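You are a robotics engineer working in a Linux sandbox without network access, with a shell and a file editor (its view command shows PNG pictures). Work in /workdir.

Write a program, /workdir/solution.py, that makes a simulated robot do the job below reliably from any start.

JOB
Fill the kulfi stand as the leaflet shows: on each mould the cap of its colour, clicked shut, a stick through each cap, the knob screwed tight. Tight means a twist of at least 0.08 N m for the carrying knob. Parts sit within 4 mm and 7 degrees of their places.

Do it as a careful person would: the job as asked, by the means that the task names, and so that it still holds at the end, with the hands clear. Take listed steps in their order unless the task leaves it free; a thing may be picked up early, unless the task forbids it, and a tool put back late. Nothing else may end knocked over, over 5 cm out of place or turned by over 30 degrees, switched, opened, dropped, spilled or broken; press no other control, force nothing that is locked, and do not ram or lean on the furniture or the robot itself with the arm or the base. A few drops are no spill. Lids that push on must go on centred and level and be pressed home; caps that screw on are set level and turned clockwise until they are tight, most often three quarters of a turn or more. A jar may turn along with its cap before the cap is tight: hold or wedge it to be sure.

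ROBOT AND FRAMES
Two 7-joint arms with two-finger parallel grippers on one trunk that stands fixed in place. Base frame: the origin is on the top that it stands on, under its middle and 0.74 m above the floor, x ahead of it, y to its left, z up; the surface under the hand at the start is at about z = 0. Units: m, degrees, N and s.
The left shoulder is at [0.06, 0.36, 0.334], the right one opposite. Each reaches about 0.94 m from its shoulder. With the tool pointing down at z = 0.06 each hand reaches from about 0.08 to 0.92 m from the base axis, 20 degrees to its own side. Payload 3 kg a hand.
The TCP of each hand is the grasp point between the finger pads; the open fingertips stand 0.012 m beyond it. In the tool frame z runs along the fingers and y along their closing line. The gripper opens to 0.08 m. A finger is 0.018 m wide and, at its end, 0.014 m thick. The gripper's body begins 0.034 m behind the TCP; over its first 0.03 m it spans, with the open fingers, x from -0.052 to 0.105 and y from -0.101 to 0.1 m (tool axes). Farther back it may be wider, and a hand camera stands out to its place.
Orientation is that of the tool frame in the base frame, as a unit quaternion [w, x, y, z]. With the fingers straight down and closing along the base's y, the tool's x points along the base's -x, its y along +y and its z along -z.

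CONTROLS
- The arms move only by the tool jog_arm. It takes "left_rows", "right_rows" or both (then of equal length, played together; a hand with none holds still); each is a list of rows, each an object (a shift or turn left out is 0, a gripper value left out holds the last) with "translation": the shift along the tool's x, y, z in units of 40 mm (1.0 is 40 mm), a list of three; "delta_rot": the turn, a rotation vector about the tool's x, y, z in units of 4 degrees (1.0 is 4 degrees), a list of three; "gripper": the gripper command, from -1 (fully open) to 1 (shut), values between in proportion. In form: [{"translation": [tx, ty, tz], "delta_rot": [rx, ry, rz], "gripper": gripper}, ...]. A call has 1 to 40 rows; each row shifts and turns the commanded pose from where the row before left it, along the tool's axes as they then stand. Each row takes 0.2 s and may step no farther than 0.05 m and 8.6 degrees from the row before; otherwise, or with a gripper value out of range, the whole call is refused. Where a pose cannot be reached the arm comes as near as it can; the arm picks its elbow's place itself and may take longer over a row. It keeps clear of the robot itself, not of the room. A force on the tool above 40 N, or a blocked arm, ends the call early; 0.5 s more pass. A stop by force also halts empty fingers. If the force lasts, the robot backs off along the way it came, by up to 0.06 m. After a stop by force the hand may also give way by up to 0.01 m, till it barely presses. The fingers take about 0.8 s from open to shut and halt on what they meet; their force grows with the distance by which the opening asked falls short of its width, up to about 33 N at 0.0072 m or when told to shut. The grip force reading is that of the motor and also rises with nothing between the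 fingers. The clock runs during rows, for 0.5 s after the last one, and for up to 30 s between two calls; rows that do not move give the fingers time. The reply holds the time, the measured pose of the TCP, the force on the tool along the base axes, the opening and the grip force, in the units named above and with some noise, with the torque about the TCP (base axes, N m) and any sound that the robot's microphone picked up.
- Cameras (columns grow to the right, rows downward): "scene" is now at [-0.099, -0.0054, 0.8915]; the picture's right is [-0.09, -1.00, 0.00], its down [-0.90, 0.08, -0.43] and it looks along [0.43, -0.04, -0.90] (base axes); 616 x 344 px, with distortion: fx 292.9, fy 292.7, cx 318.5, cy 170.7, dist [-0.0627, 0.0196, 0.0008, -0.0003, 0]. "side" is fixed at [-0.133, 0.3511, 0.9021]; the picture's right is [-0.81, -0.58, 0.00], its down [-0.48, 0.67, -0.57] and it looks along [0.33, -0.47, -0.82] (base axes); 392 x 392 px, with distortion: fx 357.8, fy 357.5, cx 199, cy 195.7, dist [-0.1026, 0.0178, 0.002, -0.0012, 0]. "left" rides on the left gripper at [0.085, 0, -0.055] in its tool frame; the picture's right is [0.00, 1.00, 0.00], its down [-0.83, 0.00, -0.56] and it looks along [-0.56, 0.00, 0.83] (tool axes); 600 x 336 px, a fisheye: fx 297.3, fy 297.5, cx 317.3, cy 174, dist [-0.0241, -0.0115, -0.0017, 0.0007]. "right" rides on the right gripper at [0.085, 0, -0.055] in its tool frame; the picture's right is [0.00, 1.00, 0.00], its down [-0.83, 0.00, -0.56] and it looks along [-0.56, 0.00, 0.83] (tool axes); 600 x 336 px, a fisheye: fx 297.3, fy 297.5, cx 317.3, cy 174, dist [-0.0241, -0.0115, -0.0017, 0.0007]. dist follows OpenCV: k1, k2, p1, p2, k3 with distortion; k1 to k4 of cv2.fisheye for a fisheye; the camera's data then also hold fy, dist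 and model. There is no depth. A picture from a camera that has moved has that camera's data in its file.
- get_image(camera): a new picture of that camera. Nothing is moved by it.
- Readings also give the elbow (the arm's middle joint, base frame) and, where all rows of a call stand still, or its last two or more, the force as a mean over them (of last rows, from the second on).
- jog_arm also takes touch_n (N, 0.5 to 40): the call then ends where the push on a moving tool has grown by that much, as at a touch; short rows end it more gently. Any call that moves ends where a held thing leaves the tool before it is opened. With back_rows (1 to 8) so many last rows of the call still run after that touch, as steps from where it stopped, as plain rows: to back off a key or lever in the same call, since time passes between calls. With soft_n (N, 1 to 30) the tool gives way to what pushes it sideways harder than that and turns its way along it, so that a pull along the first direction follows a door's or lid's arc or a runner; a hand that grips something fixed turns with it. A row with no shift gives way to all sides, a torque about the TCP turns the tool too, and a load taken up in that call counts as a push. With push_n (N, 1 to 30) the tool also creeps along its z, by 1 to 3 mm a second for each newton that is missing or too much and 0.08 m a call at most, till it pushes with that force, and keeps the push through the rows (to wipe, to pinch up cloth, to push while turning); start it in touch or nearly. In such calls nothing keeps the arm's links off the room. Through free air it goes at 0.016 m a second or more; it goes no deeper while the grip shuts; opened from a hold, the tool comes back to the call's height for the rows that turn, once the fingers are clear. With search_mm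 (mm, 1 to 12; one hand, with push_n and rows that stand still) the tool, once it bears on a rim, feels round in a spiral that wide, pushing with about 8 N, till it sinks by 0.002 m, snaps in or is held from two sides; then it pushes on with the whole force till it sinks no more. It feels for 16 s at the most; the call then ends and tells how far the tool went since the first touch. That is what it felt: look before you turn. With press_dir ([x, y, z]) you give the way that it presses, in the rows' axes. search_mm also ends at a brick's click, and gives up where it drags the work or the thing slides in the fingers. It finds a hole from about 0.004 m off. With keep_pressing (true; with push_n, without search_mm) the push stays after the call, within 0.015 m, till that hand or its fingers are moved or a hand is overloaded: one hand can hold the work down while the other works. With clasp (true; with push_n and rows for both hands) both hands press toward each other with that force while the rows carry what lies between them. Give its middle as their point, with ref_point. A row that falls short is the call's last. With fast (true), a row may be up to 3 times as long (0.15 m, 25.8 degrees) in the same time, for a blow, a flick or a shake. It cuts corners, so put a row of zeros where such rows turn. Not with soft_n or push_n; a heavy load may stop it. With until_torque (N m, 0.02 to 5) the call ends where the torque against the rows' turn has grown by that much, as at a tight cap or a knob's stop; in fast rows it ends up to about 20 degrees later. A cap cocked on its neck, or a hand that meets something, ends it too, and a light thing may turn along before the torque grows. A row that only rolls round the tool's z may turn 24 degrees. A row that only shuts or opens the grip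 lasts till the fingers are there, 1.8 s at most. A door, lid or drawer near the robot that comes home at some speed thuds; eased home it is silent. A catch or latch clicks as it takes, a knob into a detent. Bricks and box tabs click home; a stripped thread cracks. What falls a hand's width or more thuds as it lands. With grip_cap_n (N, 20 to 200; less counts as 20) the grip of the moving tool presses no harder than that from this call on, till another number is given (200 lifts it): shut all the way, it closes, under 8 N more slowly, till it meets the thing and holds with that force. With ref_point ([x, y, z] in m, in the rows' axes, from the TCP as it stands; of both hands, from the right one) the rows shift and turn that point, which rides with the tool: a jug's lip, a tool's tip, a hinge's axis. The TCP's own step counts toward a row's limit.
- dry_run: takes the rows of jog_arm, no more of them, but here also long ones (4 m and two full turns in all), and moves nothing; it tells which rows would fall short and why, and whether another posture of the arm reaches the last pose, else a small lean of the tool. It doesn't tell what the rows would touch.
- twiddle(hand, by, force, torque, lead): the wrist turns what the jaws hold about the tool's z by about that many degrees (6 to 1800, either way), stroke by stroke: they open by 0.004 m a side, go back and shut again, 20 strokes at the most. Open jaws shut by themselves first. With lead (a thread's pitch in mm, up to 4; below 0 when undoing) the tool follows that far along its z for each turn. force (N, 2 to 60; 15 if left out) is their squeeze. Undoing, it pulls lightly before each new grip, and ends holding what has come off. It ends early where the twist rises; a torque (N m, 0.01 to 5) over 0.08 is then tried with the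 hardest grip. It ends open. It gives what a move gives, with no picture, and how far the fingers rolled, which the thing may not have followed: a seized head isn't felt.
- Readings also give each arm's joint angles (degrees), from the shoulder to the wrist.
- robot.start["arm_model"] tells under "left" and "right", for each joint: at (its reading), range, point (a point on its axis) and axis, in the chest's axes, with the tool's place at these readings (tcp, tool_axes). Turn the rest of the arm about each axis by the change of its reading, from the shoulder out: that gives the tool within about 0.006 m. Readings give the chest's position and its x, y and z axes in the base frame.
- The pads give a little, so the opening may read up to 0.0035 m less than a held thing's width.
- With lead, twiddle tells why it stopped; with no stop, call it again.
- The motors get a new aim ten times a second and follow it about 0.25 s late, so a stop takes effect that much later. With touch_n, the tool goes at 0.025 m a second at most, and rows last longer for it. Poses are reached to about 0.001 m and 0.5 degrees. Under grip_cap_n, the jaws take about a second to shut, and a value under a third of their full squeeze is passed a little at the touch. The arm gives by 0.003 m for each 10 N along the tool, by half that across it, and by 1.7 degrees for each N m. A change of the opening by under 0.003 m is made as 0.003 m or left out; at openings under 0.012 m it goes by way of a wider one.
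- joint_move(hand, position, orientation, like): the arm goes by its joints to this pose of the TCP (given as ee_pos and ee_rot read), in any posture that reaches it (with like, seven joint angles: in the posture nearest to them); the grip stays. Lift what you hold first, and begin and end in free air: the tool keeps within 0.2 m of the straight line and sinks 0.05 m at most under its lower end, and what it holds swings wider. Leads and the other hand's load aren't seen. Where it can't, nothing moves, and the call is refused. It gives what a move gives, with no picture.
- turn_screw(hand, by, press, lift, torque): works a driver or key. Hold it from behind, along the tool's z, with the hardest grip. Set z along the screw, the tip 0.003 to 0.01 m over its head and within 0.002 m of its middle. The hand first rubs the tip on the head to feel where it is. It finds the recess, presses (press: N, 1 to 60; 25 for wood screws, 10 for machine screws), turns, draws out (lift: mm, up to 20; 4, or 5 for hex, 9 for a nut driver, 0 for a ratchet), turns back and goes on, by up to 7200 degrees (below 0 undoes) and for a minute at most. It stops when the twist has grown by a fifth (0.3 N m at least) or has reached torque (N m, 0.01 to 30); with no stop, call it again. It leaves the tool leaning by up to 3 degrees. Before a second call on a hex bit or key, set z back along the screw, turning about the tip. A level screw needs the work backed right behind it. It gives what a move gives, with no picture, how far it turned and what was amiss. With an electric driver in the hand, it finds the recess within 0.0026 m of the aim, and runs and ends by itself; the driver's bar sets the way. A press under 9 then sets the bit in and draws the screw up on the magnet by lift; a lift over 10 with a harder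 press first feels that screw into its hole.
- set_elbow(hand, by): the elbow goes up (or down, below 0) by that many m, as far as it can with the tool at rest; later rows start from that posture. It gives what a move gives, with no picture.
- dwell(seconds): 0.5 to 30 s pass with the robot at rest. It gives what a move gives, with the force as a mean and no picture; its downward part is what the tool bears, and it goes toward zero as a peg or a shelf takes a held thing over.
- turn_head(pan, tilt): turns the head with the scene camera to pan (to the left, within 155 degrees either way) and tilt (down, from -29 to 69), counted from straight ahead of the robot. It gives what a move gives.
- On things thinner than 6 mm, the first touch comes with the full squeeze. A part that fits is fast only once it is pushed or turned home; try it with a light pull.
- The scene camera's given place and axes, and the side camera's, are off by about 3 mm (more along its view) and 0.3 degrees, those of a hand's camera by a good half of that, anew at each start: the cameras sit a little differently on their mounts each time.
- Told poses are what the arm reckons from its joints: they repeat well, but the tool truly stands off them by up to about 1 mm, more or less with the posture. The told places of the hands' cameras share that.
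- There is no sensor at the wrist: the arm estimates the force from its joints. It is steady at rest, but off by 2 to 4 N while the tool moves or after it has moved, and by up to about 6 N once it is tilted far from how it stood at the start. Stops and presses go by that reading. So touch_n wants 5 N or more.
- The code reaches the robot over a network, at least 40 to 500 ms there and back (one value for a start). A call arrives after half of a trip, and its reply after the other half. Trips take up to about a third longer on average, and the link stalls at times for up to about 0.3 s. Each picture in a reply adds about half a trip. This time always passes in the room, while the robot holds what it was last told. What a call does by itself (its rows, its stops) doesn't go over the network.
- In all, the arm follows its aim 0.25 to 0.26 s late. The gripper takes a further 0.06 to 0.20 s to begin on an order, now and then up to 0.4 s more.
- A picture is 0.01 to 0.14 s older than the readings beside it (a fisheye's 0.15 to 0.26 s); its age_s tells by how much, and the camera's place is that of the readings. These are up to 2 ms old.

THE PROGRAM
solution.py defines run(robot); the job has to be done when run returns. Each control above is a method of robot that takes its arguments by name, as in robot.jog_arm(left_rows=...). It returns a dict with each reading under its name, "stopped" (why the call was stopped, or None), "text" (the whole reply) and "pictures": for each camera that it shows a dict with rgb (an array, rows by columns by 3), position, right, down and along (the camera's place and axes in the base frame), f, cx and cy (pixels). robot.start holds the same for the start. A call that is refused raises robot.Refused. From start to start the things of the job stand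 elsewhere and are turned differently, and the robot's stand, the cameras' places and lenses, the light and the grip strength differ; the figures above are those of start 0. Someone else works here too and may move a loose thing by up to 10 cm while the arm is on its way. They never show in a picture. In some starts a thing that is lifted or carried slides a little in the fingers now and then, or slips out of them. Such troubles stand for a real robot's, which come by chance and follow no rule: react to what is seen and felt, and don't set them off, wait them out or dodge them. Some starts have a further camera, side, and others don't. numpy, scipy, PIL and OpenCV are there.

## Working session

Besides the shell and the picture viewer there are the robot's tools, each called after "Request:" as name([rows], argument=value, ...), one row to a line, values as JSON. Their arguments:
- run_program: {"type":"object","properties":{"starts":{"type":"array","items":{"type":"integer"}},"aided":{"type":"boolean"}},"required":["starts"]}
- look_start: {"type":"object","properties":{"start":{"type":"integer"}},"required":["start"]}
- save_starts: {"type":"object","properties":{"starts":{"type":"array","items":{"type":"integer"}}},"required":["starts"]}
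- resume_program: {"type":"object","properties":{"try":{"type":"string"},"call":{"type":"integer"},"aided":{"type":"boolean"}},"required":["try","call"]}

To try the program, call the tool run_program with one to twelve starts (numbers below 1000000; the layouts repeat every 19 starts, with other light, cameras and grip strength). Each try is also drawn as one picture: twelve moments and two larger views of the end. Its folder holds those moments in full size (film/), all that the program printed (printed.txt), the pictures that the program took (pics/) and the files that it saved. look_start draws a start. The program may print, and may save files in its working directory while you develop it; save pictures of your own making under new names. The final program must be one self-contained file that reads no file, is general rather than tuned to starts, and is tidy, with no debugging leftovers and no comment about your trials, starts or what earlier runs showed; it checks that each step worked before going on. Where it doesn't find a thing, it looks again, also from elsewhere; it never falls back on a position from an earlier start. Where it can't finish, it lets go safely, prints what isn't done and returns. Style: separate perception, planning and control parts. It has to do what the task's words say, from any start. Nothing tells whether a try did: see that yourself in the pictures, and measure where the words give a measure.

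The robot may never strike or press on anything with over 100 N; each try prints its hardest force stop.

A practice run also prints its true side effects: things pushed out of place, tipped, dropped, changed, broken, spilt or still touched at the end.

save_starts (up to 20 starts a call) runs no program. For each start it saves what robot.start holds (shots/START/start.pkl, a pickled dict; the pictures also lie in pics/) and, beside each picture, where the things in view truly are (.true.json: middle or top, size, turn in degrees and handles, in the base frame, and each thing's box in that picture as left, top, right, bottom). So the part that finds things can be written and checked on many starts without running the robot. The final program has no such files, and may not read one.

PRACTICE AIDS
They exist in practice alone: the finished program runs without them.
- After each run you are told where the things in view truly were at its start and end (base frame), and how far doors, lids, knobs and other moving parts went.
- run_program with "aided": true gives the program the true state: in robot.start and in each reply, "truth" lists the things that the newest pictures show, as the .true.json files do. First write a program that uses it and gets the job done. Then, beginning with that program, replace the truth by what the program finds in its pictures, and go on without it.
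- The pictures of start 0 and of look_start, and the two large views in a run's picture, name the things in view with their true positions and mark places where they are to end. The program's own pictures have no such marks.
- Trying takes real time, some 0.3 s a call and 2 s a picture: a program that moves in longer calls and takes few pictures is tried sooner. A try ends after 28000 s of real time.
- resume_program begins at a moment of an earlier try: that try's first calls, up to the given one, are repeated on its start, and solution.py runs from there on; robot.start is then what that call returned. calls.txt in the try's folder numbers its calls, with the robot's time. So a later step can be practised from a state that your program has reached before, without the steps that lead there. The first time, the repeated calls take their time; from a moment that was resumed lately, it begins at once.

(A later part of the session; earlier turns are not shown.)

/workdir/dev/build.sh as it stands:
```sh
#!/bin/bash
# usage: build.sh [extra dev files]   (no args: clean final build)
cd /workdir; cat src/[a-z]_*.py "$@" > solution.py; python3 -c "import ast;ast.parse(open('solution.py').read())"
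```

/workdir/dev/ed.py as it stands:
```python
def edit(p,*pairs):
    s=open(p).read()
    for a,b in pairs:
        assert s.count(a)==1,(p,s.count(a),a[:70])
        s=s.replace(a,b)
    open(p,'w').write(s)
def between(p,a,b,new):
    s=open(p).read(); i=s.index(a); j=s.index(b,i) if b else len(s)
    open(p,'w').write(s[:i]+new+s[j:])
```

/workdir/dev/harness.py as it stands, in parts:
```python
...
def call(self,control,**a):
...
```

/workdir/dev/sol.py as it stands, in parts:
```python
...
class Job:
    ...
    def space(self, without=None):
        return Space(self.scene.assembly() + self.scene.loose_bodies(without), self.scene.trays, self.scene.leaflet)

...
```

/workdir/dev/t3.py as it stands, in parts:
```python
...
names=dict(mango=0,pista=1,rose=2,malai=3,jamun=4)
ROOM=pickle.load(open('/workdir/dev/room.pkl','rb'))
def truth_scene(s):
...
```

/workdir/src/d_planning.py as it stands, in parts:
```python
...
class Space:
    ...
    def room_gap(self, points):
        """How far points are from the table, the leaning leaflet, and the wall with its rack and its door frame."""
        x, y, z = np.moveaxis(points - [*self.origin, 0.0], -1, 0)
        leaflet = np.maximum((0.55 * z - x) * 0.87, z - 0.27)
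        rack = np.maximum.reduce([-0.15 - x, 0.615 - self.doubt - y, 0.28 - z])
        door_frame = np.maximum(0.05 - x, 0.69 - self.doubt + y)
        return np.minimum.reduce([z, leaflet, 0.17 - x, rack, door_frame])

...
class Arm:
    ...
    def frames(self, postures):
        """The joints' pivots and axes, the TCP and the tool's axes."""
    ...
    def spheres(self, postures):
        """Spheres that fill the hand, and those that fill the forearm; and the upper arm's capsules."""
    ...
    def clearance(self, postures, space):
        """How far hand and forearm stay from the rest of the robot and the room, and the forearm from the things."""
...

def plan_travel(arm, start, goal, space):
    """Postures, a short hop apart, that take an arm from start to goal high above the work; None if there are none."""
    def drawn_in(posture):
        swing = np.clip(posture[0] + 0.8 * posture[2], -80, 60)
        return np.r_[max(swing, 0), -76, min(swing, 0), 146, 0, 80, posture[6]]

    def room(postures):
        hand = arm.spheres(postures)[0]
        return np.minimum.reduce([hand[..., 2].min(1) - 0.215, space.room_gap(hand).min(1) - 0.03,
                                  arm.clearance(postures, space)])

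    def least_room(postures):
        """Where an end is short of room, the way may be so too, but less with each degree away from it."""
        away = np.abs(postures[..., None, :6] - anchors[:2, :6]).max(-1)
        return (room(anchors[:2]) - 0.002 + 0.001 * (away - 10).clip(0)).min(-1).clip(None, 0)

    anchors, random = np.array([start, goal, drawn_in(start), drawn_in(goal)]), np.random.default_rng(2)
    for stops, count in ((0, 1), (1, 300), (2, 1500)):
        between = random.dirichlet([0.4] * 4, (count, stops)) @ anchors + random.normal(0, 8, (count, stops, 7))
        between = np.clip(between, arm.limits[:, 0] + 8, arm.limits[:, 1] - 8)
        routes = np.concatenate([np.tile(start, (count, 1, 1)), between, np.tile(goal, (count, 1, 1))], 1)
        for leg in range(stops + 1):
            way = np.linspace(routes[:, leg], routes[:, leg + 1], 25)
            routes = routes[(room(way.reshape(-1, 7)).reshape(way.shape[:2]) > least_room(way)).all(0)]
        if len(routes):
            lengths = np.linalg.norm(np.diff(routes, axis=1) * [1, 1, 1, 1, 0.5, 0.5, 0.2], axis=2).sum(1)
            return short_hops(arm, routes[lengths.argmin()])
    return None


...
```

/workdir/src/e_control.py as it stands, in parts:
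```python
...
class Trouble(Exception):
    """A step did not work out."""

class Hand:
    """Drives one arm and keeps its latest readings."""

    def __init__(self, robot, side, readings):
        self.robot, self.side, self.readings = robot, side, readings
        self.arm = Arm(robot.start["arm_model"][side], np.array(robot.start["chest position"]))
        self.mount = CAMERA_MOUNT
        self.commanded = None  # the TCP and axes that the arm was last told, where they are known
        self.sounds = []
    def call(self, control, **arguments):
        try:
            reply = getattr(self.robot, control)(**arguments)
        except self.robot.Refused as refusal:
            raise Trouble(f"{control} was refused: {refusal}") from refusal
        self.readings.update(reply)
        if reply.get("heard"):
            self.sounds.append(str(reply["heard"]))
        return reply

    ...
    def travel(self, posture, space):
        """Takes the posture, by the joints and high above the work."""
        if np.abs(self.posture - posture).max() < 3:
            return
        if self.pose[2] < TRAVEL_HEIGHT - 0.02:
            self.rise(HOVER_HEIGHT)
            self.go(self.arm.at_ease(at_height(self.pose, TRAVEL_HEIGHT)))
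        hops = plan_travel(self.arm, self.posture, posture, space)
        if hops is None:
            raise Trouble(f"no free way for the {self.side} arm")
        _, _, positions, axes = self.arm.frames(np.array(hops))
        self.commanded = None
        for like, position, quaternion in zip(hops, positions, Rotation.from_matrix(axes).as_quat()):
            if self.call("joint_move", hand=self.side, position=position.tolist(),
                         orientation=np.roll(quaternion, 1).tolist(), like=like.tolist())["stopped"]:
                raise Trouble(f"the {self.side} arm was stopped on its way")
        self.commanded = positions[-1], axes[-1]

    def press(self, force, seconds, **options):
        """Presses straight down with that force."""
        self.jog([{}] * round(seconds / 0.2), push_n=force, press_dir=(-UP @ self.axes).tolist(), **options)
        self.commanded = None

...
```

```bash
cd /workdir; cat > /tmp/e3.py <<'E'
import sys; sys.path.insert(0,'/workdir/dev')
from ed import *
P='/workdir/src/d_planning.py'
edit(P,('def plan_travel(arm, start, goal, space):','def plan_travel(arm, start, goal, space, least_stops=0):'),
('-76, min(swing, 0), 146, 0, 80,','-70, min(swing, 0), 150, 0, 85,'),
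('''        hand = arm.spheres(postures)[0]
        return np.minimum.reduce([hand[..., 2].min(1) - 0.215, space.room_gap(hand).min(1) - 0.03,
                                  arm.clearance(postures, space)])
''','''        hand, links, _ = arm.spheres(postures)
        wrist_out = np.linalg.norm((links[:, 3] - arm.base)[:, :2], axis=1)
        return np.minimum.reduce([hand[..., 2].min(1) - 0.215, space.room_gap(hand).min(1) - 0.03,
                                  wrist_out - 0.075, arm.clearance(postures, space)])
'''),
('((0, 1), (1, 300), (2, 1500)):','((0, 1), (1, 300), (2, 1500))[least_stops:]:'))
P='/workdir/src/e_control.py'
edit(P,('''class Hand:''','''class Refusal(Trouble):
    """The robot did not accept a call."""


class Hand:'''),('raise Trouble(f"{control} was refused','raise Refusal(f"{control} was refused'))
between(P,'        hops = plan_travel(self.arm','    def press(','''        for least_stops in range(3):
            hops = plan_travel(self.arm, self.posture, posture, space, least_stops)
            if hops:
                with suppress(Refusal):
                    return self.hop(np.array(hops))
        raise Trouble(f"no free way for the {self.side} arm")

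    def hop(self, postures):
        _, _, positions, axes = self.arm.frames(postures)
        self.commanded = None
        for like, position, quaternion in zip(postures, positions, Rotation.from_matrix(axes).as_quat()):
            if self.call("joint_move", hand=self.side, position=position.tolist(),
                         orientation=np.roll(quaternion, 1).tolist(), like=like.tolist())["stopped"]:
                raise Trouble(f"the {self.side} arm was stopped on its way")
        self.commanded = positions[-1], axes[-1]

''')
E
python3 /tmp/e3.py; export OMP_NUM_THREADS=1 OPENBLAS_NUM_THREADS=1; (timeout 570 python3 dev/t3.py 0 2 14 > /tmp/o1 2>&1 &  timeout 570 python3 dev/t3.py 10 18 7 > /tmp/o2 2>&1; wait); cat /tmp/o1 /tmp/o2; dev/build.sh dev/harness.py
```

```text
0 r:0.5 r:0.9 r:0.2 r:0.0 r-14:3.2 | l:2.5 l-14:4.7 l:1.1 l:2.3s NONE | r+14:4.0 | r:1.0 r:1.3 r:0.6 r:0.5 r:0.9 29s
2 r:0.3 r:0.7 r:0.3 r:0.0 r:2.1 | l:1.9 l:3.7 l:1.2 l:1.3 l-26:6.1 | r+14:4.1 | r:0.4 r:0.9 r:0.5 r:0.4 r:0.9 31s
14 r:1.1 r:0.9 r:0.1 r:0.1 r:2.0 | l:1.7 l-14:4.4 l:1.2 l:2.3 l-26:8.4 | r+14:4.9 | r:1.7 r:1.5 r:0.9 r:0.8 r:0.7 33s
10 r:1.6 l:3.5 r-14:2.6 r:0.6 r-14:3.0 | l:2.6 l:2.0 l:1.4 l:1.3 l:2.8 | l:0.6 | l:0.9 l:0.8 l:0.1 l:0.2 l:1.2 23s
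18 r:0.2 r:0.3 r:0.1 r:0.1 r-14:4.1 | l:1.8 l-14:4.4 l:1.2 l:1.6 NONE | r+14:4.8 | r:0.6 r:0.8 r:0.6 r:0.6 r:1.0 34s
7 r:0.9 l:1.8 l-14:2.9 l:0.2 r-26:4.6 | r:2.5 l:3.0 l:1.2 l:1.0 l:2.1 | l:0.6 | l:1.1 l:0.8 l:0.1 l:0.2 l:0.9 25s
```

Request:
run_program(starts=[37], aided=true)

```text
start 37: the program ran to its end; ended at 1082 s after 552 calls; force stops 0; side effects: none; picture: runs/025_start37/film.png
truly, at the start (base frame, m): kulfi stand middle [0.403, -0.086, 0.074], turned -122.0 degrees; mango mould middle [0.303, 0.115, 0.048], turned -90.0 degrees; bamboo stick middle [0.438, -0.305, 0.074], turned -93.0 degrees; pista mould middle [0.443, 0.275, 0.048], turned -90.0 degrees; bamboo stick middle [0.436, -0.355, 0.074], turned -93.0 degrees; rose mould middle [0.378, 0.185, 0.048], turned -90.0 degrees; bamboo stick middle [0.433, -0.405, 0.074], turned -93.0 degrees; malai mould middle [0.463, 0.105, 0.048], turned -90.0 degrees; bamboo stick middle [0.43, -0.455, 0.074], turned -93.0 degrees; jamun mould middle [0.118, 0.176, 0.044], turned -17.0 degrees; bamboo stick middle [0.428, -0.504, 0.074], turned -93.0 degrees; yellow mould cap middle [0.334, -0.379, 0.016], turned -93.0 degrees; green mould cap middle [0.244, -0.379, 0.016], turned -93.0 degrees; pink mould cap middle [0.344, -0.295, 0.016], turned -93.0 degrees; white mould cap middle [0.254, -0.295, 0.016], turned -93.0 degrees; purple mould cap middle [0.245, -0.464, 0.016], turned -93.0 degrees
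truly, at the end (base frame, m): kulfi stand middle [0.403, -0.086, 0.074], turned -122.0 degrees; mango mould middle [0.349, -0.052, 0.056], turned -107.0 degrees; bamboo stick middle [0.348, -0.051, 0.086], turned -77.0 degrees; pista mould middle [0.355, -0.127, 0.056], turned -94.0 degrees; bamboo stick middle [0.354, -0.127, 0.086], turned -100.0 degrees; rose mould middle [0.427, -0.146, 0.056], turned -84.0 degrees; bamboo stick middle [0.42, -0.023, 0.086], turned -64.0 degrees; malai mould middle [0.468, -0.082, 0.056], turned -85.0 degrees; bamboo stick middle [0.468, -0.081, 0.086], turned -41.0 degrees; jamun mould middle [0.419, -0.024, 0.056], turned 83.0 degrees; bamboo stick middle [0.428, -0.146, 0.086], turned -83.0 degrees; yellow mould cap middle [0.349, -0.052, 0.102], turned -80.0 degrees; green mould cap middle [0.355, -0.127, 0.102], turned 104.0 degrees; pink mould cap middle [0.427, -0.146, 0.102], turned -95.0 degrees; white mould cap middle [0.468, -0.082, 0.102], turned -137.0 degrees; purple mould cap middle [0.419, -0.024, 0.102], turned -6.0 degrees
```

Request:
run_program(starts=[19,21,23,26,27,29,32,33,34,35,36,30], aided=true)

```text
start 19: the program ran to its end; ended at 1816 s after 930 calls; force stops 0; side effects: none; picture: runs/026_start19/film.png
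truly, at the start (base frame, m): kulfi stand middle [0.342, -0.079, 0.074], turned -169.0 degrees; mango mould middle [0.303, 0.115, 0.048], turned -90.0 degrees; bamboo stick middle [0.426, -0.292, 0.074], turned -83.0 degrees; pista mould middle [0.443, 0.275, 0.048], turned -90.0 degrees; bamboo stick middle [0.433, -0.341, 0.074], turned -83.0 degrees; rose mould middle [0.378, 0.185, 0.048], turned -90.0 degrees; bamboo stick middle [0.439, -0.391, 0.074], turned -83.0 degrees; malai mould middle [0.448, 0.115, 0.048], turned 121.0 degrees; bamboo stick middle [0.445, -0.441, 0.074], turned -83.0 degrees; jamun mould middle [0.164, 0.201, 0.044], turned 107.0 degrees; bamboo stick middle [0.451, -0.49, 0.074], turned -83.0 degrees; yellow mould cap middle [0.337, -0.383, 0.016], turned -83.0 degrees; green mould cap middle [0.248, -0.399, 0.016], turned -83.0 degrees; pink mould cap middle [0.332, -0.298, 0.016], turned -83.0 degrees; white mould cap middle [0.243, -0.314, 0.016], turned -83.0 degrees; purple mould cap middle [0.264, -0.483, 0.016], turned -83.0 degrees
truly, at the end (base frame, m): kulfi stand middle [0.342, -0.079, 0.074], turned -169.0 degrees; mango mould middle [0.278, -0.071, 0.056], turned -97.0 degrees; bamboo stick middle [0.315, -0.137, 0.086], turned -106.0 degrees; pista mould middle [0.315, -0.137, 0.056], turned -85.0 degrees; bamboo stick middle [0.331, -0.015, 0.086], turned 9.0 degrees; rose mould middle [0.389, -0.122, 0.056], turned -89.0 degrees; bamboo stick middle [0.389, -0.123, 0.086], turned -78.0 degrees; malai mould middle [0.399, -0.049, 0.056], turned 118.0 degrees; bamboo stick middle [0.279, -0.071, 0.086], turned -50.0 degrees; jamun mould middle [0.331, -0.016, 0.056], turned -139.0 degrees; bamboo stick middle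 [0.451, -0.49, 0.074], turned -83.0 degrees; yellow mould cap middle [0.278, -0.071, 0.102], turned -56.0 degrees; green mould cap middle [0.315, -0.137, 0.102], turned 174.0 degrees; pink mould cap middle [0.389, -0.122, 0.102], turned -71.0 degrees; white mould cap middle [0.243, -0.314, 0.016], turned -83.0 degrees; purple mould cap middle [0.331, -0.016, 0.102], turned -29.0 degrees
white mould: the right hand was stopped: stopped in row 4 (right hand): the held thing left the tool; the commanded pose is now the measured one; looking again
white mould: the mould is not to be seen; looking again
white mould: the mould is not to be seen; looking again
white mould: the mould is not to be seen; looking again
white mould: the mould is not to be seen; looking again
white mould: the mould is not to be seen; looking again
yellow stick: the right hand was stopped: stopped in row 5 (right hand): the held thing left the tool; the commanded pose is now the measured one; looking again
purple stick: the stick did not go into its place; looking again
purple stick: the stick did not go into its place; looking again
purple stick: the stick did not go into its place; looking again
Not done: white mould (the mould is not to be seen)
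Not done: white cap (its mould is not done)
Not done: white stick (its cap is not done)

start 21: the program ran to its end; ended at 1269 s after 652 calls; force stops 0; side effects: none; picture: runs/026_start21/film.png
truly, at the start (base frame, m): kulfi stand middle [0.367, -0.092, 0.074], turned 163.0 degrees; mango mould middle [0.28, 0.112, 0.048], turned -86.0 degrees; bamboo stick middle [0.451, -0.293, 0.074], turned -90.0 degrees; pista mould middle [0.408, 0.282, 0.048], turned -86.0 degrees; bamboo stick middle [0.451, -0.343, 0.074], turned -90.0 degrees; rose mould middle [0.349, 0.187, 0.048], turned -86.0 degrees; bamboo stick middle [0.45, -0.393, 0.074], turned -90.0 degrees; malai mould middle [0.41, 0.126, 0.048], turned -76.0 degrees; bamboo stick middle [0.45, -0.443, 0.074], turned -90.0 degrees; jamun mould middle [0.219, 0.29, 0.048], turned -98.0 degrees; bamboo stick middle [0.45, -0.493, 0.074], turned -90.0 degrees; yellow mould cap middle [0.351, -0.373, 0.016], turned -90.0 degrees; green mould cap middle [0.261, -0.377, 0.016], turned -90.0 degrees; pink mould cap middle [0.356, -0.288, 0.016], turned -90.0 degrees; white mould cap middle [0.266, -0.292, 0.016], turned -90.0 degrees; purple mould cap middle [0.265, -0.462, 0.016], turned -90.0 degrees
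truly, at the end (base frame, m): kulfi stand middle [0.367, -0.092, 0.074], turned 163.0 degrees; mango mould middle [0.315, -0.055, 0.056], turned -107.0 degrees; bamboo stick middle [0.314, -0.055, 0.086], turned -80.0 degrees; pista mould middle [0.315, -0.131, 0.056], turned -94.0 degrees; bamboo stick middle [0.386, -0.031, 0.086], turned -77.0 degrees; rose mould middle [0.388, -0.153, 0.056], turned -83.0 degrees; bamboo stick middle [0.432, -0.091, 0.086], turned -44.0 degrees; malai mould middle [0.431, -0.091, 0.056], turned -75.0 degrees; bamboo stick middle [0.387, -0.153, 0.086], turned -86.0 degrees; jamun mould middle [0.386, -0.031, 0.056], turned -39.0 degrees; bamboo stick middle [0.316, -0.131, 0.086], turned -98.0 degrees; yellow mould cap middle [0.315, -0.055, 0.102], turned -85.0 degrees; green mould cap middle [0.315, -0.131, 0.102], turned 167.0 degrees; pink mould cap middle [0.388, -0.153, 0.102], turned -102.0 degrees; white mould cap middle [0.431, -0.091, 0.102], turned -144.0 degrees; purple mould cap middle [0.386, -0.031, 0.102], turned -38.0 degrees
purple cap: the left hand fell short of its aim; looking again
purple cap: the left hand fell short of its aim; looking again
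purple cap: there is no way to carry the cap; looking again

start 23: the program ran to its end; ended at 1027 s after 520 calls; force stops 0; side effects: none; picture: runs/026_start23/film.png
truly, at the start (base frame, m): kulfi stand middle [0.422, 0.033, 0.074], turned -87.0 degrees; mango mould middle [0.287, 0.214, 0.048], turned -91.0 degrees; bamboo stick middle [0.454, -0.173, 0.074], turned -88.0 degrees; pista mould middle [0.43, 0.371, 0.048], turned -91.0 degrees; bamboo stick middle [0.456, -0.223, 0.074], turned -88.0 degrees; rose mould middle [0.363, 0.283, 0.048], turned -91.0 degrees; bamboo stick middle [0.458, -0.273, 0.074], turned -88.0 degrees; malai mould middle [0.471, 0.219, 0.048], turned -145.0 degrees; bamboo stick middle [0.46, -0.323, 0.074], turned -88.0 degrees; jamun mould middle [0.241, 0.395, 0.048], turned 15.0 degrees; bamboo stick middle [0.462, -0.373, 0.074], turned -88.0 degrees; yellow mould cap middle [0.357, -0.257, 0.016], turned -88.0 degrees; green mould cap middle [0.268, -0.266, 0.016], turned -88.0 degrees; pink mould cap middle [0.359, -0.172, 0.016], turned -88.0 degrees; white mould cap middle [0.269, -0.181, 0.016], turned -88.0 degrees; purple mould cap middle [0.276, -0.351, 0.016], turned -88.0 degrees
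truly, at the end (base frame, m): kulfi stand middle [0.422, 0.033, 0.074], turned -87.0 degrees; mango mould middle [0.358, 0.028, 0.056], turned -102.0 degrees; bamboo stick middle [0.358, 0.028, 0.086], turned -37.0 degrees; pista mould middle [0.406, -0.03, 0.056], turned -111.0 degrees; bamboo stick middle [0.472, 0.074, 0.086], turned -2.0 degrees; rose mould middle [0.476, -0.003, 0.056], turned -93.0 degrees; bamboo stick middle [0.398, 0.092, 0.086], turned -88.0 degrees; malai mould middle [0.472, 0.074, 0.056], turned -141.0 degrees; bamboo stick middle [0.405, -0.03, 0.086], turned -90.0 degrees; jamun mould middle [0.399, 0.092, 0.056], turned 133.0 degrees; bamboo stick middle [0.476, -0.003, 0.086], turned -78.0 degrees; yellow mould cap middle [0.358, 0.028, 0.102], turned -44.0 degrees; green mould cap middle [0.406, -0.03, 0.102], turned 139.0 degrees; pink mould cap middle [0.476, -0.003, 0.102], turned -60.0 degrees; white mould cap middle [0.472, 0.074, 0.102], turned -108.0 degrees; purple mould cap middle [0.399, 0.092, 0.102], turned -6.0 degrees

start 26: the program ran to its end; ended at 1258 s after 536 calls; force stops 0; side effects: none; picture: runs/026_start26/film.png
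truly, at the start (base frame, m): kulfi stand middle [0.341, 0.105, 0.074], turned -25.0 degrees; mango mould middle [0.28, 0.324, 0.048], turned -92.0 degrees; bamboo stick middle [0.436, -0.098, 0.074], turned -91.0 degrees; pista mould middle [0.427, 0.478, 0.048], turned -92.0 degrees; bamboo stick middle [0.435, -0.148, 0.074], turned -91.0 degrees; rose mould middle [0.358, 0.391, 0.048], turned -92.0 degrees; bamboo stick middle [0.434, -0.198, 0.074], turned -91.0 degrees; malai mould middle [0.469, 0.291, 0.048], turned -45.0 degrees; bamboo stick middle [0.432, -0.248, 0.074], turned -91.0 degrees; jamun mould middle [0.324, 0.457, 0.048], turned 138.0 degrees; bamboo stick middle [0.431, -0.298, 0.074], turned -91.0 degrees; yellow mould cap middle [0.334, -0.176, 0.016], turned -91.0 degrees; green mould cap middle [0.244, -0.178, 0.016], turned -91.0 degrees; pink mould cap middle [0.341, -0.091, 0.016], turned -91.0 degrees; white mould cap middle [0.251, -0.093, 0.016], turned -91.0 degrees; purple mould cap middle [0.247, -0.263, 0.016], turned -91.0 degrees
truly, at the end (base frame, m): kulfi stand middle [0.341, 0.105, 0.074], turned -25.0 degrees; mango mould middle [0.278, 0.113, 0.056], turned -133.0 degrees; bamboo stick middle [0.279, 0.113, 0.086], turned -52.0 degrees; pista mould middle [0.314, 0.047, 0.056], turned -102.0 degrees; bamboo stick middle [0.329, 0.168, 0.086], turned -94.0 degrees; rose mould middle [0.388, 0.061, 0.056], turned -120.0 degrees; bamboo stick middle [0.398, 0.136, 0.086], turned -106.0 degrees; malai mould middle [0.397, 0.136, 0.056], turned -52.0 degrees; bamboo stick middle [0.314, 0.047, 0.086], turned 8.0 degrees; jamun mould middle [0.328, 0.168, 0.056], turned -32.0 degrees; bamboo stick middle [0.388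, 0.061, 0.086], turned -88.0 degrees; yellow mould cap middle [0.278, 0.113, 0.102], turned -143.0 degrees; green mould cap middle [0.314, 0.047, 0.102], turned 130.0 degrees; pink mould cap middle [0.388, 0.061, 0.102], turned -69.0 degrees; white mould cap middle [0.397, 0.136, 0.102], turned -119.0 degrees; purple mould cap middle [0.328, 0.168, 0.102], turned -21.0 degrees

start 27: the program ran to its end; ended at 1183 s after 581 calls; force stops 0; side effects: none; picture: runs/026_start27/film.png
truly, at the start (base frame, m): kulfi stand middle [0.405, -0.061, 0.074], turned -94.0 degrees; mango mould middle [0.303, 0.165, 0.048], turned -90.0 degrees; bamboo stick middle [0.443, -0.25, 0.074], turned -86.0 degrees; pista mould middle [0.443, 0.325, 0.048], turned -90.0 degrees; bamboo stick middle [0.446, -0.3, 0.074], turned -86.0 degrees; rose mould middle [0.378, 0.235, 0.048], turned -90.0 degrees; bamboo stick middle [0.45, -0.35, 0.074], turned -86.0 degrees; malai mould middle [0.46, 0.137, 0.048], turned 14.0 degrees; bamboo stick middle [0.453, -0.399, 0.074], turned -86.0 degrees; jamun mould middle [0.179, 0.206, 0.044], turned -78.0 degrees; bamboo stick middle [0.457, -0.449, 0.074], turned -86.0 degrees; yellow mould cap middle [0.348, -0.337, 0.016], turned -86.0 degrees; green mould cap middle [0.259, -0.348, 0.016], turned -86.0 degrees; pink mould cap middle [0.348, -0.251, 0.016], turned -86.0 degrees; white mould cap middle [0.258, -0.263, 0.016], turned -86.0 degrees; purple mould cap middle [0.27, -0.432, 0.016], turned -86.0 degrees
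truly, at the end (base frame, m): kulfi stand middle [0.405, -0.061, 0.074], turned -95.0 degrees; mango mould middle [0.34, -0.056, 0.056], turned -94.0 degrees; bamboo stick middle [0.341, -0.056, 0.086], turned -50.0 degrees; pista mould middle [0.38, -0.121, 0.056], turned -82.0 degrees; bamboo stick middle [0.46, -0.028, 0.086], turned -14.0 degrees; rose mould middle [0.453, -0.103, 0.056], turned -87.0 degrees; bamboo stick middle [0.39, 0.001, 0.086], turned -77.0 degrees; malai mould middle [0.459, -0.028, 0.056], turned 11.0 degrees; bamboo stick middle [0.453, -0.102, 0.086], turned -85.0 degrees; jamun mould middle [0.39, 0.001, 0.056], turned 112.0 degrees; bamboo stick middle [0.38, -0.122, 0.086], turned -77.0 degrees; yellow mould cap middle [0.34, -0.056, 0.102], turned -56.0 degrees; green mould cap middle [0.38, -0.121, 0.102], turned -157.0 degrees; pink mould cap middle [0.453, -0.103, 0.102], turned -66.0 degrees; white mould cap middle [0.459, -0.028, 0.102], turned -115.0 degrees; purple mould cap middle [0.39, 0.001, 0.102], turned -38.0 degrees
black knob: the black knob is not where it was; looking again
black knob: the black knob is not where it was; looking again

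start 29: the program ran to its end; ended at 1028 s after 535 calls; force stops 0; side effects: none; picture: runs/026_start29/film.png
truly, at the start (base frame, m): kulfi stand middle [0.34, 0.108, 0.074], turned -16.0 degrees; mango mould middle [0.253, 0.315, 0.048], turned -90.0 degrees; bamboo stick middle [0.405, -0.086, 0.074], turned -89.0 degrees; pista mould middle [0.393, 0.475, 0.048], turned -90.0 degrees; bamboo stick middle [0.406, -0.136, 0.074], turned -89.0 degrees; rose mould middle [0.328, 0.385, 0.048], turned -90.0 degrees; bamboo stick middle [0.407, -0.186, 0.074], turned -89.0 degrees; malai mould middle [0.451, 0.319, 0.048], turned -77.0 degrees; bamboo stick middle [0.408, -0.236, 0.074], turned -89.0 degrees; jamun mould middle [0.271, 0.413, 0.048], turned 95.0 degrees; bamboo stick middle [0.409, -0.286, 0.074], turned -89.0 degrees; yellow mould cap middle [0.306, -0.168, 0.016], turned -89.0 degrees; green mould cap middle [0.217, -0.175, 0.016], turned -89.0 degrees; pink mould cap middle [0.31, -0.083, 0.016], turned -89.0 degrees; white mould cap middle [0.22, -0.09, 0.016], turned -89.0 degrees; purple mould cap middle [0.223, -0.26, 0.016], turned -89.0 degrees
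truly, at the end (base frame, m): kulfi stand middle [0.34, 0.108, 0.074], turned -16.0 degrees; mango mould middle [0.276, 0.105, 0.056], turned 73.0 degrees; bamboo stick middle [0.276, 0.105, 0.086], turned -43.0 degrees; pista mould middle [0.322, 0.045, 0.056], turned -105.0 degrees; bamboo stick middle [0.392, 0.147, 0.086], turned -97.0 degrees; rose mould middle [0.394, 0.071, 0.056], turned -64.0 degrees; bamboo stick middle [0.318, 0.168, 0.086], turned -85.0 degrees; malai mould middle [0.391, 0.147, 0.056], turned -89.0 degrees; bamboo stick middle [0.394, 0.071, 0.086], turned -79.0 degrees; jamun mould middle [0.319, 0.168, 0.056], turned -115.0 degrees; bamboo stick middle [0.321, 0.045, 0.086], turned -89.0 degrees; yellow mould cap middle [0.276, 0.105, 0.102], turned -47.0 degrees; green mould cap middle [0.322, 0.045, 0.102], turned 130.0 degrees; pink mould cap middle [0.394, 0.071, 0.102], turned -63.0 degrees; white mould cap middle [0.391, 0.147, 0.102], turned -96.0 degrees; purple mould cap middle [0.319, 0.168, 0.102], turned -9.0 degrees

start 32: the program ran to its end; ended at 1243 s after 642 calls; force stops 0; side effects: none; picture: runs/026_start32/film.png
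truly, at the start (base frame, m): kulfi stand middle [0.405, 0.063, 0.074], turned 72.0 degrees; mango mould middle [0.293, 0.273, 0.048], turned -87.0 degrees; bamboo stick middle [0.46, -0.137, 0.074], turned -89.0 degrees; pista mould middle [0.425, 0.44, 0.048], turned -87.0 degrees; bamboo stick middle [0.461, -0.187, 0.074], turned -89.0 degrees; rose mould middle [0.364, 0.347, 0.048], turned -87.0 degrees; bamboo stick middle [0.463, -0.237, 0.074], turned -89.0 degrees; malai mould middle [0.413, 0.265, 0.048], turned -131.0 degrees; bamboo stick middle [0.464, -0.287, 0.074], turned -89.0 degrees; jamun mould middle [0.321, 0.409, 0.048], turned 135.0 degrees; bamboo stick middle [0.465, -0.337, 0.074], turned -89.0 degrees; yellow mould cap middle [0.362, -0.22, 0.016], turned -89.0 degrees; green mould cap middle [0.272, -0.227, 0.016], turned -89.0 degrees; pink mould cap middle [0.365, -0.135, 0.016], turned -89.0 degrees; white mould cap middle [0.275, -0.142, 0.016], turned -89.0 degrees; purple mould cap middle [0.279, -0.312, 0.016], turned -89.0 degrees
truly, at the end (base frame, m): kulfi stand middle [0.405, 0.063, 0.074], turned 72.0 degrees; mango mould middle [0.343, 0.043, 0.056], turned -104.0 degrees; bamboo stick middle [0.344, 0.042, 0.086], turned -27.0 degrees; pista mould middle [0.405, -0.002, 0.056], turned 150.0 degrees; bamboo stick middle [0.443, 0.115, 0.086], turned 9.0 degrees; rose mould middle [0.466, 0.043, 0.056], turned -89.0 degrees; bamboo stick middle [0.367, 0.115, 0.086], turned -69.0 degrees; malai mould middle [0.443, 0.115, 0.056], turned -118.0 degrees; bamboo stick middle [0.466, 0.043, 0.086], turned -64.0 degrees; jamun mould middle [0.368, 0.115, 0.056], turned -24.0 degrees; bamboo stick middle [0.404, -0.002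, 0.086], turned -88.0 degrees; yellow mould cap middle [0.343, 0.043, 0.102], turned -106.0 degrees; green mould cap middle [0.405, -0.002, 0.102], turned -143.0 degrees; pink mould cap middle [0.466, 0.043, 0.102], turned -46.0 degrees; white mould cap middle [0.443, 0.115, 0.102], turned -95.0 degrees; purple mould cap middle [0.368, 0.115, 0.102], turned -110.0 degrees
purple stick: the stick did not go into its place; looking again

start 33: the program ran to its end; ended at 1353 s after 691 calls; force stops 0; side effects: none; picture: runs/026_start33/film.png
truly, at the start (base frame, m): kulfi stand middle [0.334, -0.091, 0.074], turned -5.0 degrees; mango mould middle [0.292, 0.123, 0.048], turned -88.0 degrees; bamboo stick middle [0.416, -0.276, 0.074], turned -85.0 degrees; pista mould middle [0.425, 0.288, 0.048], turned -88.0 degrees; bamboo stick middle [0.421, -0.326, 0.074], turned -85.0 degrees; rose mould middle [0.364, 0.196, 0.048], turned -88.0 degrees; bamboo stick middle [0.425, -0.376, 0.074], turned -85.0 degrees; malai mould middle [0.439, 0.085, 0.048], turned -115.0 degrees; bamboo stick middle [0.43, -0.426, 0.074], turned -85.0 degrees; jamun mould middle [0.231, 0.268, 0.048], turned 18.0 degrees; bamboo stick middle [0.435, -0.475, 0.074], turned -85.0 degrees; yellow mould cap middle [0.324, -0.365, 0.016], turned -85.0 degrees; green mould cap middle [0.235, -0.379, 0.016], turned -85.0 degrees; pink mould cap middle [0.321, -0.28, 0.016], turned -85.0 degrees; white mould cap middle [0.232, -0.294, 0.016], turned -85.0 degrees; purple mould cap middle [0.248, -0.463, 0.016], turned -85.0 degrees
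truly, at the end (base frame, m): kulfi stand middle [0.334, -0.091, 0.074], turned -5.0 degrees; mango mould middle [0.271, -0.106, 0.056], turned -90.0 degrees; bamboo stick middle [0.271, -0.106, 0.086], turned -32.0 degrees; pista mould middle [0.328, -0.156, 0.056], turned -94.0 degrees; bamboo stick middle [0.376, -0.044, 0.086], turned -51.0 degrees; rose mould middle [0.392, -0.117, 0.056], turned -98.0 degrees; bamboo stick middle [0.393, -0.116, 0.086], turned -69.0 degrees; malai mould middle [0.376, -0.044, 0.056], turned -111.0 degrees; bamboo stick middle [0.327, -0.155, 0.086], turned -80.0 degrees; jamun mould middle [0.301, -0.036, 0.056], turned -180.0 degrees; bamboo stick middle [0.3, -0.036, 0.086], turned -88.0 degrees; yellow mould cap middle [0.271, -0.106, 0.102], turned -37.0 degrees; green mould cap middle [0.328, -0.156, 0.102], turned 166.0 degrees; pink mould cap middle [0.392, -0.117, 0.102], turned -48.0 degrees; white mould cap middle [0.376, -0.044, 0.102], turned -97.0 degrees; purple mould cap middle [0.301, -0.036, 0.102], turned -24.0 degrees
purple cap: the left hand fell short of its aim; looking again
purple cap: the left hand fell short of its aim; looking again
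purple cap: the left hand fell short of its aim; looking again
purple cap: the left hand fell short of its aim; looking again

start 34: the program ran to its end; ended at 1105 s after 596 calls; force stops 0; side effects: none; picture: runs/026_start34/film.png
truly, at the start (base frame, m): kulfi stand middle [0.406, -0.055, 0.074], turned -88.0 degrees; mango mould middle [0.284, 0.154, 0.048], turned -92.0 degrees; bamboo stick middle [0.463, -0.26, 0.074], turned -91.0 degrees; pista mould middle [0.43, 0.309, 0.048], turned -92.0 degrees; bamboo stick middle [0.462, -0.31, 0.074], turned -91.0 degrees; rose mould middle [0.362, 0.221, 0.048], turned -92.0 degrees; bamboo stick middle [0.461, -0.36, 0.074], turned -91.0 degrees; malai mould middle [0.468, 0.104, 0.048], turned -49.0 degrees; bamboo stick middle [0.46, -0.41, 0.074], turned -91.0 degrees; jamun mould middle [0.235, 0.315, 0.048], turned -103.0 degrees; bamboo stick middle [0.459, -0.46, 0.074], turned -91.0 degrees; yellow mould cap middle [0.362, -0.338, 0.016], turned -91.0 degrees; green mould cap middle [0.272, -0.341, 0.016], turned -91.0 degrees; pink mould cap middle [0.368, -0.253, 0.016], turned -91.0 degrees; white mould cap middle [0.278, -0.256, 0.016], turned -91.0 degrees; purple mould cap middle [0.275, -0.426, 0.016], turned -91.0 degrees
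truly, at the end (base frame, m): kulfi stand middle [0.406, -0.056, 0.074], turned -88.0 degrees; mango mould middle [0.342, -0.058, 0.056], turned -90.0 degrees; bamboo stick middle [0.457, -0.017, 0.086], turned -97.0 degrees; pista mould middle [0.388, -0.118, 0.056], turned -94.0 degrees; bamboo stick middle [0.46, -0.092, 0.086], turned -88.0 degrees; rose mould middle [0.459, -0.092, 0.056], turned -92.0 degrees; bamboo stick middle [0.384, 0.004, 0.086], turned -70.0 degrees; malai mould middle [0.457, -0.017, 0.056], turned -46.0 degrees; bamboo stick middle [0.342, -0.057, 0.086], turned -43.0 degrees; jamun mould middle [0.384, 0.004, 0.056], turned -21.0 degrees; bamboo stick middle [0.388, -0.118, 0.086], turned -91.0 degrees; yellow mould cap middle [0.342, -0.058, 0.102], turned -44.0 degrees; green mould cap middle [0.388, -0.118, 0.102], turned 128.0 degrees; pink mould cap middle [0.459, -0.092, 0.102], turned -95.0 degrees; white mould cap middle [0.457, -0.017, 0.102], turned -113.0 degrees; purple mould cap middle [0.384, 0.004, 0.102], turned -91.0 degrees
pink cap: the pink cap is not where it was; looking again
pink stick: the right hand was stopped: stopped in row 4 (right hand): the held thing left the tool; the commanded pose is now the measured one; looking again

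start 35: the program ran to its end; ended at 1197 s after 579 calls; force stops 0; side effects: none; picture: runs/026_start35/film.png
truly, at the start (base frame, m): kulfi stand middle [0.352, 0.122, 0.074], turned -4.0 degrees; mango mould middle [0.283, 0.31, 0.048], turned -90.0 degrees; bamboo stick middle [0.422, -0.08, 0.074], turned -84.0 degrees; pista mould middle [0.422, 0.471, 0.048], turned -90.0 degrees; bamboo stick middle [0.427, -0.13, 0.074], turned -84.0 degrees; rose mould middle [0.358, 0.38, 0.048], turned -90.0 degrees; bamboo stick middle [0.432, -0.179, 0.074], turned -84.0 degrees; malai mould middle [0.4, 0.322, 0.048], turned -95.0 degrees; bamboo stick middle [0.438, -0.229, 0.074], turned -84.0 degrees; jamun mould middle [0.265, 0.429, 0.048], turned -41.0 degrees; bamboo stick middle [0.443, -0.279, 0.074], turned -84.0 degrees; yellow mould cap middle [0.331, -0.17, 0.016], turned -84.0 degrees; green mould cap middle [0.242, -0.184, 0.016], turned -84.0 degrees; pink mould cap middle [0.327, -0.085, 0.016], turned -84.0 degrees; white mould cap middle [0.238, -0.099, 0.016], turned -84.0 degrees; purple mould cap middle [0.256, -0.268, 0.016], turned -84.0 degrees
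truly, at the end (base frame, m): kulfi stand middle [0.352, 0.122, 0.074], turned -4.0 degrees; mango mould middle [0.289, 0.105, 0.056], turned -105.0 degrees; bamboo stick middle [0.29, 0.106, 0.086], turned -31.0 degrees; pista mould middle [0.348, 0.058, 0.056], turned -49.0 degrees; bamboo stick middle [0.348, 0.059, 0.086], turned -94.0 degrees; rose mould middle [0.412, 0.098, 0.056], turned -112.0 degrees; bamboo stick middle [0.413, 0.098, 0.086], turned -67.0 degrees; malai mould middle [0.393, 0.171, 0.056], turned -95.0 degrees; bamboo stick middle [0.394, 0.172, 0.086], turned -89.0 degrees; jamun mould middle [0.318, 0.176, 0.056], turned 127.0 degrees; bamboo stick middle [0.318, 0.176, 0.086], turned -86.0 degrees; yellow mould cap middle [0.289, 0.105, 0.102], turned -35.0 degrees; green mould cap middle [0.348, 0.058, 0.102], turned 13.0 degrees; pink mould cap middle [0.412, 0.098, 0.102], turned -47.0 degrees; white mould cap middle [0.393, 0.171, 0.102], turned -94.0 degrees; purple mould cap middle [0.318, 0.176, 0.102], turned -117.0 degrees
green cap: there is no way to carry the cap; looking again

start 36: the program ran to its end; ended at 1150 s after 601 calls; force stops 0; side effects: none; picture: runs/026_start36/film.png
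truly, at the start (base frame, m): kulfi stand middle [0.352, 0.0, 0.074], turned -110.0 degrees; mango mould middle [0.3, 0.218, 0.048], turned -89.0 degrees; bamboo stick middle [0.437, -0.202, 0.074], turned -88.0 degrees; pista mould middle [0.437, 0.381, 0.048], turned -89.0 degrees; bamboo stick middle [0.439, -0.252, 0.074], turned -88.0 degrees; rose mould middle [0.373, 0.29, 0.048], turned -89.0 degrees; bamboo stick middle [0.441, -0.302, 0.074], turned -88.0 degrees; malai mould middle [0.401, 0.184, 0.048], turned -39.0 degrees; bamboo stick middle [0.443, -0.351, 0.074], turned -88.0 degrees; jamun mould middle [0.247, 0.351, 0.048], turned 179.0 degrees; bamboo stick middle [0.445, -0.401, 0.074], turned -88.0 degrees; yellow mould cap middle [0.34, -0.286, 0.016], turned -88.0 degrees; green mould cap middle [0.251, -0.294, 0.016], turned -88.0 degrees; pink mould cap middle [0.342, -0.2, 0.016], turned -88.0 degrees; white mould cap middle [0.252, -0.209, 0.016], turned -88.0 degrees; purple mould cap middle [0.259, -0.379, 0.016], turned -88.0 degrees
truly, at the end (base frame, m): kulfi stand middle [0.352, 0.0, 0.074], turned -110.0 degrees; mango mould middle [0.292, 0.023, 0.056], turned -94.0 degrees; bamboo stick middle [0.293, 0.023, 0.086], turned -65.0 degrees; pista mould middle [0.313, -0.05, 0.056], turned -96.0 degrees; bamboo stick middle [0.415, 0.017, 0.086], turned -26.0 degrees; rose mould middle [0.388, -0.053, 0.056], turned -131.0 degrees; bamboo stick middle [0.356, 0.064, 0.086], turned -62.0 degrees; malai mould middle [0.414, 0.017, 0.056], turned -38.0 degrees; bamboo stick middle [0.313, -0.05, 0.086], turned -95.0 degrees; jamun mould middle [0.355, 0.064, 0.056], turned -113.0 degrees; bamboo stick middle [0.389, -0.053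, 0.086], turned -75.0 degrees; yellow mould cap middle [0.292, 0.023, 0.102], turned -68.0 degrees; green mould cap middle [0.313, -0.05, 0.102], turned 116.0 degrees; pink mould cap middle [0.388, -0.053, 0.102], turned -84.0 degrees; white mould cap middle [0.414, 0.017, 0.102], turned -126.0 degrees; purple mould cap middle [0.355, 0.064, 0.102], turned -45.0 degrees
pink mould: the right hand was stopped: stopped in row 4 (right hand): the held thing left the tool; the commanded pose is now the measured one; looking again
pink mould: the right hand was stopped: stopped in row 4 (right hand): the held thing left the tool; the commanded pose is now the measured one; looking again

start 30: the program ran to its end; ended at 1128 s after 545 calls; force stops 0; side effects: none; picture: runs/026_start30/film.png
truly, at the start (base frame, m): kulfi stand middle [0.392, 0.026, 0.074], turned 103.0 degrees; mango mould middle [0.303, 0.215, 0.048], turned -90.0 degrees; bamboo stick middle [0.427, -0.18, 0.074], turned -87.0 degrees; pista mould middle [0.443, 0.375, 0.048], turned -90.0 degrees; bamboo stick middle [0.429, -0.23, 0.074], turned -87.0 degrees; rose mould middle [0.378, 0.285, 0.048], turned -90.0 degrees; bamboo stick middle [0.432, -0.28, 0.074], turned -87.0 degrees; malai mould middle [0.447, 0.222, 0.048], turned 71.0 degrees; bamboo stick middle [0.435, -0.33, 0.074], turned -87.0 degrees; jamun mould middle [0.246, 0.353, 0.048], turned -174.0 degrees; bamboo stick middle [0.438, -0.38, 0.074], turned -87.0 degrees; yellow mould cap middle [0.331, -0.266, 0.016], turned -87.0 degrees; green mould cap middle [0.242, -0.276, 0.016], turned -87.0 degrees; pink mould cap middle [0.332, -0.18, 0.016], turned -87.0 degrees; white mould cap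 middle [0.242, -0.19, 0.016], turned -87.0 degrees; purple mould cap middle [0.251, -0.36, 0.016], turned -87.0 degrees
truly, at the end (base frame, m): kulfi stand middle [0.391, 0.026, 0.074], turned 103.0 degrees; mango mould middle [0.332, 0.05, 0.056], turned -97.0 degrees; bamboo stick middle [0.332, 0.051, 0.086], turned -64.0 degrees; pista mould middle [0.35, -0.023, 0.056], turned -86.0 degrees; bamboo stick middle [0.425, -0.03, 0.086], turned -84.0 degrees; rose mould middle [0.425, -0.03, 0.056], turned -88.0 degrees; bamboo stick middle [0.397, 0.09, 0.086], turned -65.0 degrees; malai mould middle [0.454, 0.04, 0.056], turned 69.0 degrees; bamboo stick middle [0.349, -0.023, 0.086], turned -86.0 degrees; jamun mould middle [0.397, 0.089, 0.056], turned -89.0 degrees; bamboo stick middle [0.455, 0.04, 0.086], turned -72.0 degrees; yellow mould cap middle [0.332, 0.05, 0.102], turned -70.0 degrees; green mould cap middle [0.35, -0.023, 0.102], turned 102.0 degrees; pink mould cap middle [0.425, -0.03, 0.102], turned -85.0 degrees; white mould cap middle [0.454, 0.04, 0.102], turned -128.0 degrees; purple mould cap middle [0.397, 0.089, 0.102], turned -47.0 degrees
```

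```bash
cd /workdir; python3 dev/sum.py 025 026 | cut -c1-170
```

```text
025_start37 t1082 real 1405 cpu 84 conf {'mould': 0.39, 'cap': 0.42, 'knob': 0.47, 'stick': 0.36} search bl-knob pu-stick
      green-cap@229: SLID cap by [-2.1 -0.1 2.5] turn 1.0 
      pink-cap@261: SLID cap by [-2.1 -0.1 2.9] turn 1.2 
026_start19 t1816 real 1989 cpu 202 conf {'mould': 0.33, 'cap': 0.4, 'knob': 0.49, 'stick': 0.34} search pu-stick
      yellow-mould@43: SLID mould by [-2.1 -0.1 2. ] turn 0.0 
      pink-mould@103: SLID mould by [-2.2 0.1 2.2] turn 0.3 
      white-mould@135: the right hand was stopped: stopped in row 4 (right hand): the held thing left the tool
      white-mould@187: the mould is not to be seen
      white-mould@210: the mould is not to be seen
      white-mould@219: joint_move was refused: it found no way there; nothing moved
      white-mould@219: joint_move was refused: it found no way there; nothing moved
      white-mould@231: the mould is not to be seen
      white-mould@251: the mould is not to be seen
      white-mould@271: the mould is not to be seen
      purple-cap@391: joint_move was refused: it found no way there; nothing moved
      purple-cap@428: SLID cap by [-2.3 -0.1 2.1] turn 0.8 
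      black-knob@462: SLID knob by [-0.8 -0. 0. ] turn 3.6 
      yellow-stick@494: the right hand was stopped: stopped in row 5 (right hand): the held thing left the tool
      purple-stick@589: SLID stick by [ 0. -0.5 -0.2] turn 5.1 
      purple-stick@630: SLID stick by [-0.1 0.2 -0.2] turn 5.8 
      purple-stick@633: SLID stick by [ 0. -0. 0.6] turn 4.8 
      purple-stick@643: the stick did not go into its place
      purple-stick@645: SLID stick by [-0.1 -0.1 0.2] turn 7.3 
      purple-stick@715: SLID stick by [ 0. -0.3 -0. ] turn 3.4 
      purple-stick@718: SLID stick by [ 0. 0.1 -0.3] turn 3.8 
      purple-stick@763: the stick did not go into its place
      purple-stick@765: SLID stick by [-0.1 0.1 0.2] turn 5.5 
      purple-stick@808: SLID stick by [ 0. -0.2 -0.5] turn 3.6 
      purple-stick@821: SLID stick by [0.1 0.1 0. ] turn 3.8 
      purple-stick@824: SLID stick by [-0.1 0.1 -0.4] turn 3.5 
      purple-stick@840: SLID stick by [-0.1 -0.1 0. ] turn 4.4 
      purple-stick@850: the stick did not go into its place
      purple-stick@852: SLID stick by [-0.2 0.1 -0.1] turn 8.2 
   >> Not done: white mould (the mould is not to be seen)
   >> Not done: white cap (its mould is not done)
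   >> Not done: white stick (its cap is not done)
026_start21 t1268 real 1379 cpu 118 conf {'mould': 0.44, 'cap': 0.48, 'knob': 0.43, 'stick': 0.46} search bl-knob
      purple-cap@328: the left hand fell short of its aim
      purple-cap@367: the left hand fell short of its aim
      purple-cap@407: there is no way to carry the cap
      purple-cap@408: SLID cap by [-2.2 -0.1 1.7] turn 0.1 
026_start23 t1027 real 1161 cpu 73 conf {'mould': 0.4, 'cap': 0.4, 'knob': 0.42, 'stick': 0.47} search pu-mould bl-knob
026_start26 t1257 real 1384 cpu 82 conf {'mould': 0.37, 'cap': 0.37, 'knob': 0.43, 'stick': 0.44} search bl-knob wh-stick
026_start27 t1182 real 1303 cpu 96 conf {'mould': 0.34, 'cap': 0.41, 'knob': 0.46, 'stick': 0.42} search bl-knob
      green-mould@72: SLID mould by [-3.1 0.3 2.2] turn 0.3 
      purple-cap@324: SLID cap by [-2.6 -0.1 1.9] turn 0.7 
      black-knob@350: the black knob is not where it was
      black-knob@378: the black knob is not where it was
      black-knob@415: SLID knob by [ 0.7 0. -1.2] turn 7.5 
026_start29 t1028 real 1206 cpu 77 conf {'mould': 0.38, 'cap': 0.42, 'knob': 0.43, 'stick': 0.41} search pu-mould bl-knob
026_start30 t1127 real 1245 cpu 75 conf {'mould': 0.37, 'cap': 0.37, 'knob': 0.43, 'stick': 0.41} search ye-mould gr-mould bl-knob
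026_start32 t1243 real 1456 cpu 98 conf {'mould': 0.34, 'cap': 0.42, 'knob': 0.43, 'stick': 0.29} search bl-knob pu-stick pu-stick
      purple-stick@528: SLID stick by [ 0. -0.2 0.1] turn 4.8 
      purple-stick@531: SLID stick by [-0. 0. 0.] turn 4.3 
      purple-stick@534: SLID stick by [ 0. -0.1 -0.1] turn 4.6 
      purple-stick@537: SLID stick by [-0. 0.1 0. ] turn 4.0 
      purple-stick@578: the stick did not go into its place
      purple-stick@580: SLID stick by [-0.1 -0. 0. ] turn 5.0 
026_start33 t1352 real 1462 cpu 132 conf {'mould': 0.32, 'cap': 0.41, 'knob': 0.53, 'stick': 0.43} search bl-knob wh-stick
      green-mould@74: SLID mould by [-2.1 -0.2 2.2] turn 0.0 
      purple-mould@161: SLID mould by [-1.9 0. 2.2] turn 0.0 
      purple-cap@324: the left hand fell short of its aim
      purple-cap@364: the left hand fell short of its aim
      purple-cap@403: the left hand fell short of its aim
      purple-cap@442: the left hand fell short of its aim
026_start34 t1105 real 1232 cpu 90 conf {'mould': 0.4, 'cap': 0.4, 'knob': 0.43, 'stick': 0.34} search wh-mould bl-knob
      pink-cap@253: the pink cap is not where it was
      pink-stick@484: the right hand was stopped: stopped in row 4 (right hand): the held thing left the tool
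026_start35 t1197 real 1326 cpu 91 conf {'mould': 0.35, 'cap': 0.4, 'knob': 0.43, 'stick': 0.4} search 
      purple-mould@167: SLID mould by [-2. 0.1 2.6] turn 0.7 
      green-cap@231: there is no way to carry the cap
026_start36 t1150 real 1294 cpu 98 conf {'mould': 0.43, 'cap': 0.4, 'knob': 0.36, 'stick': 0.35} search bl-knob
      pink-mould@108: the right hand was stopped: stopped in row 4 (right hand): the held thing left the tool
      pink-mould@206: the right hand was stopped: stopped in row 4 (right hand): the held thing left the tool
      black-knob@435: SLID knob by [ 2.4 -0.1 -3. ] turn 2.8 
```

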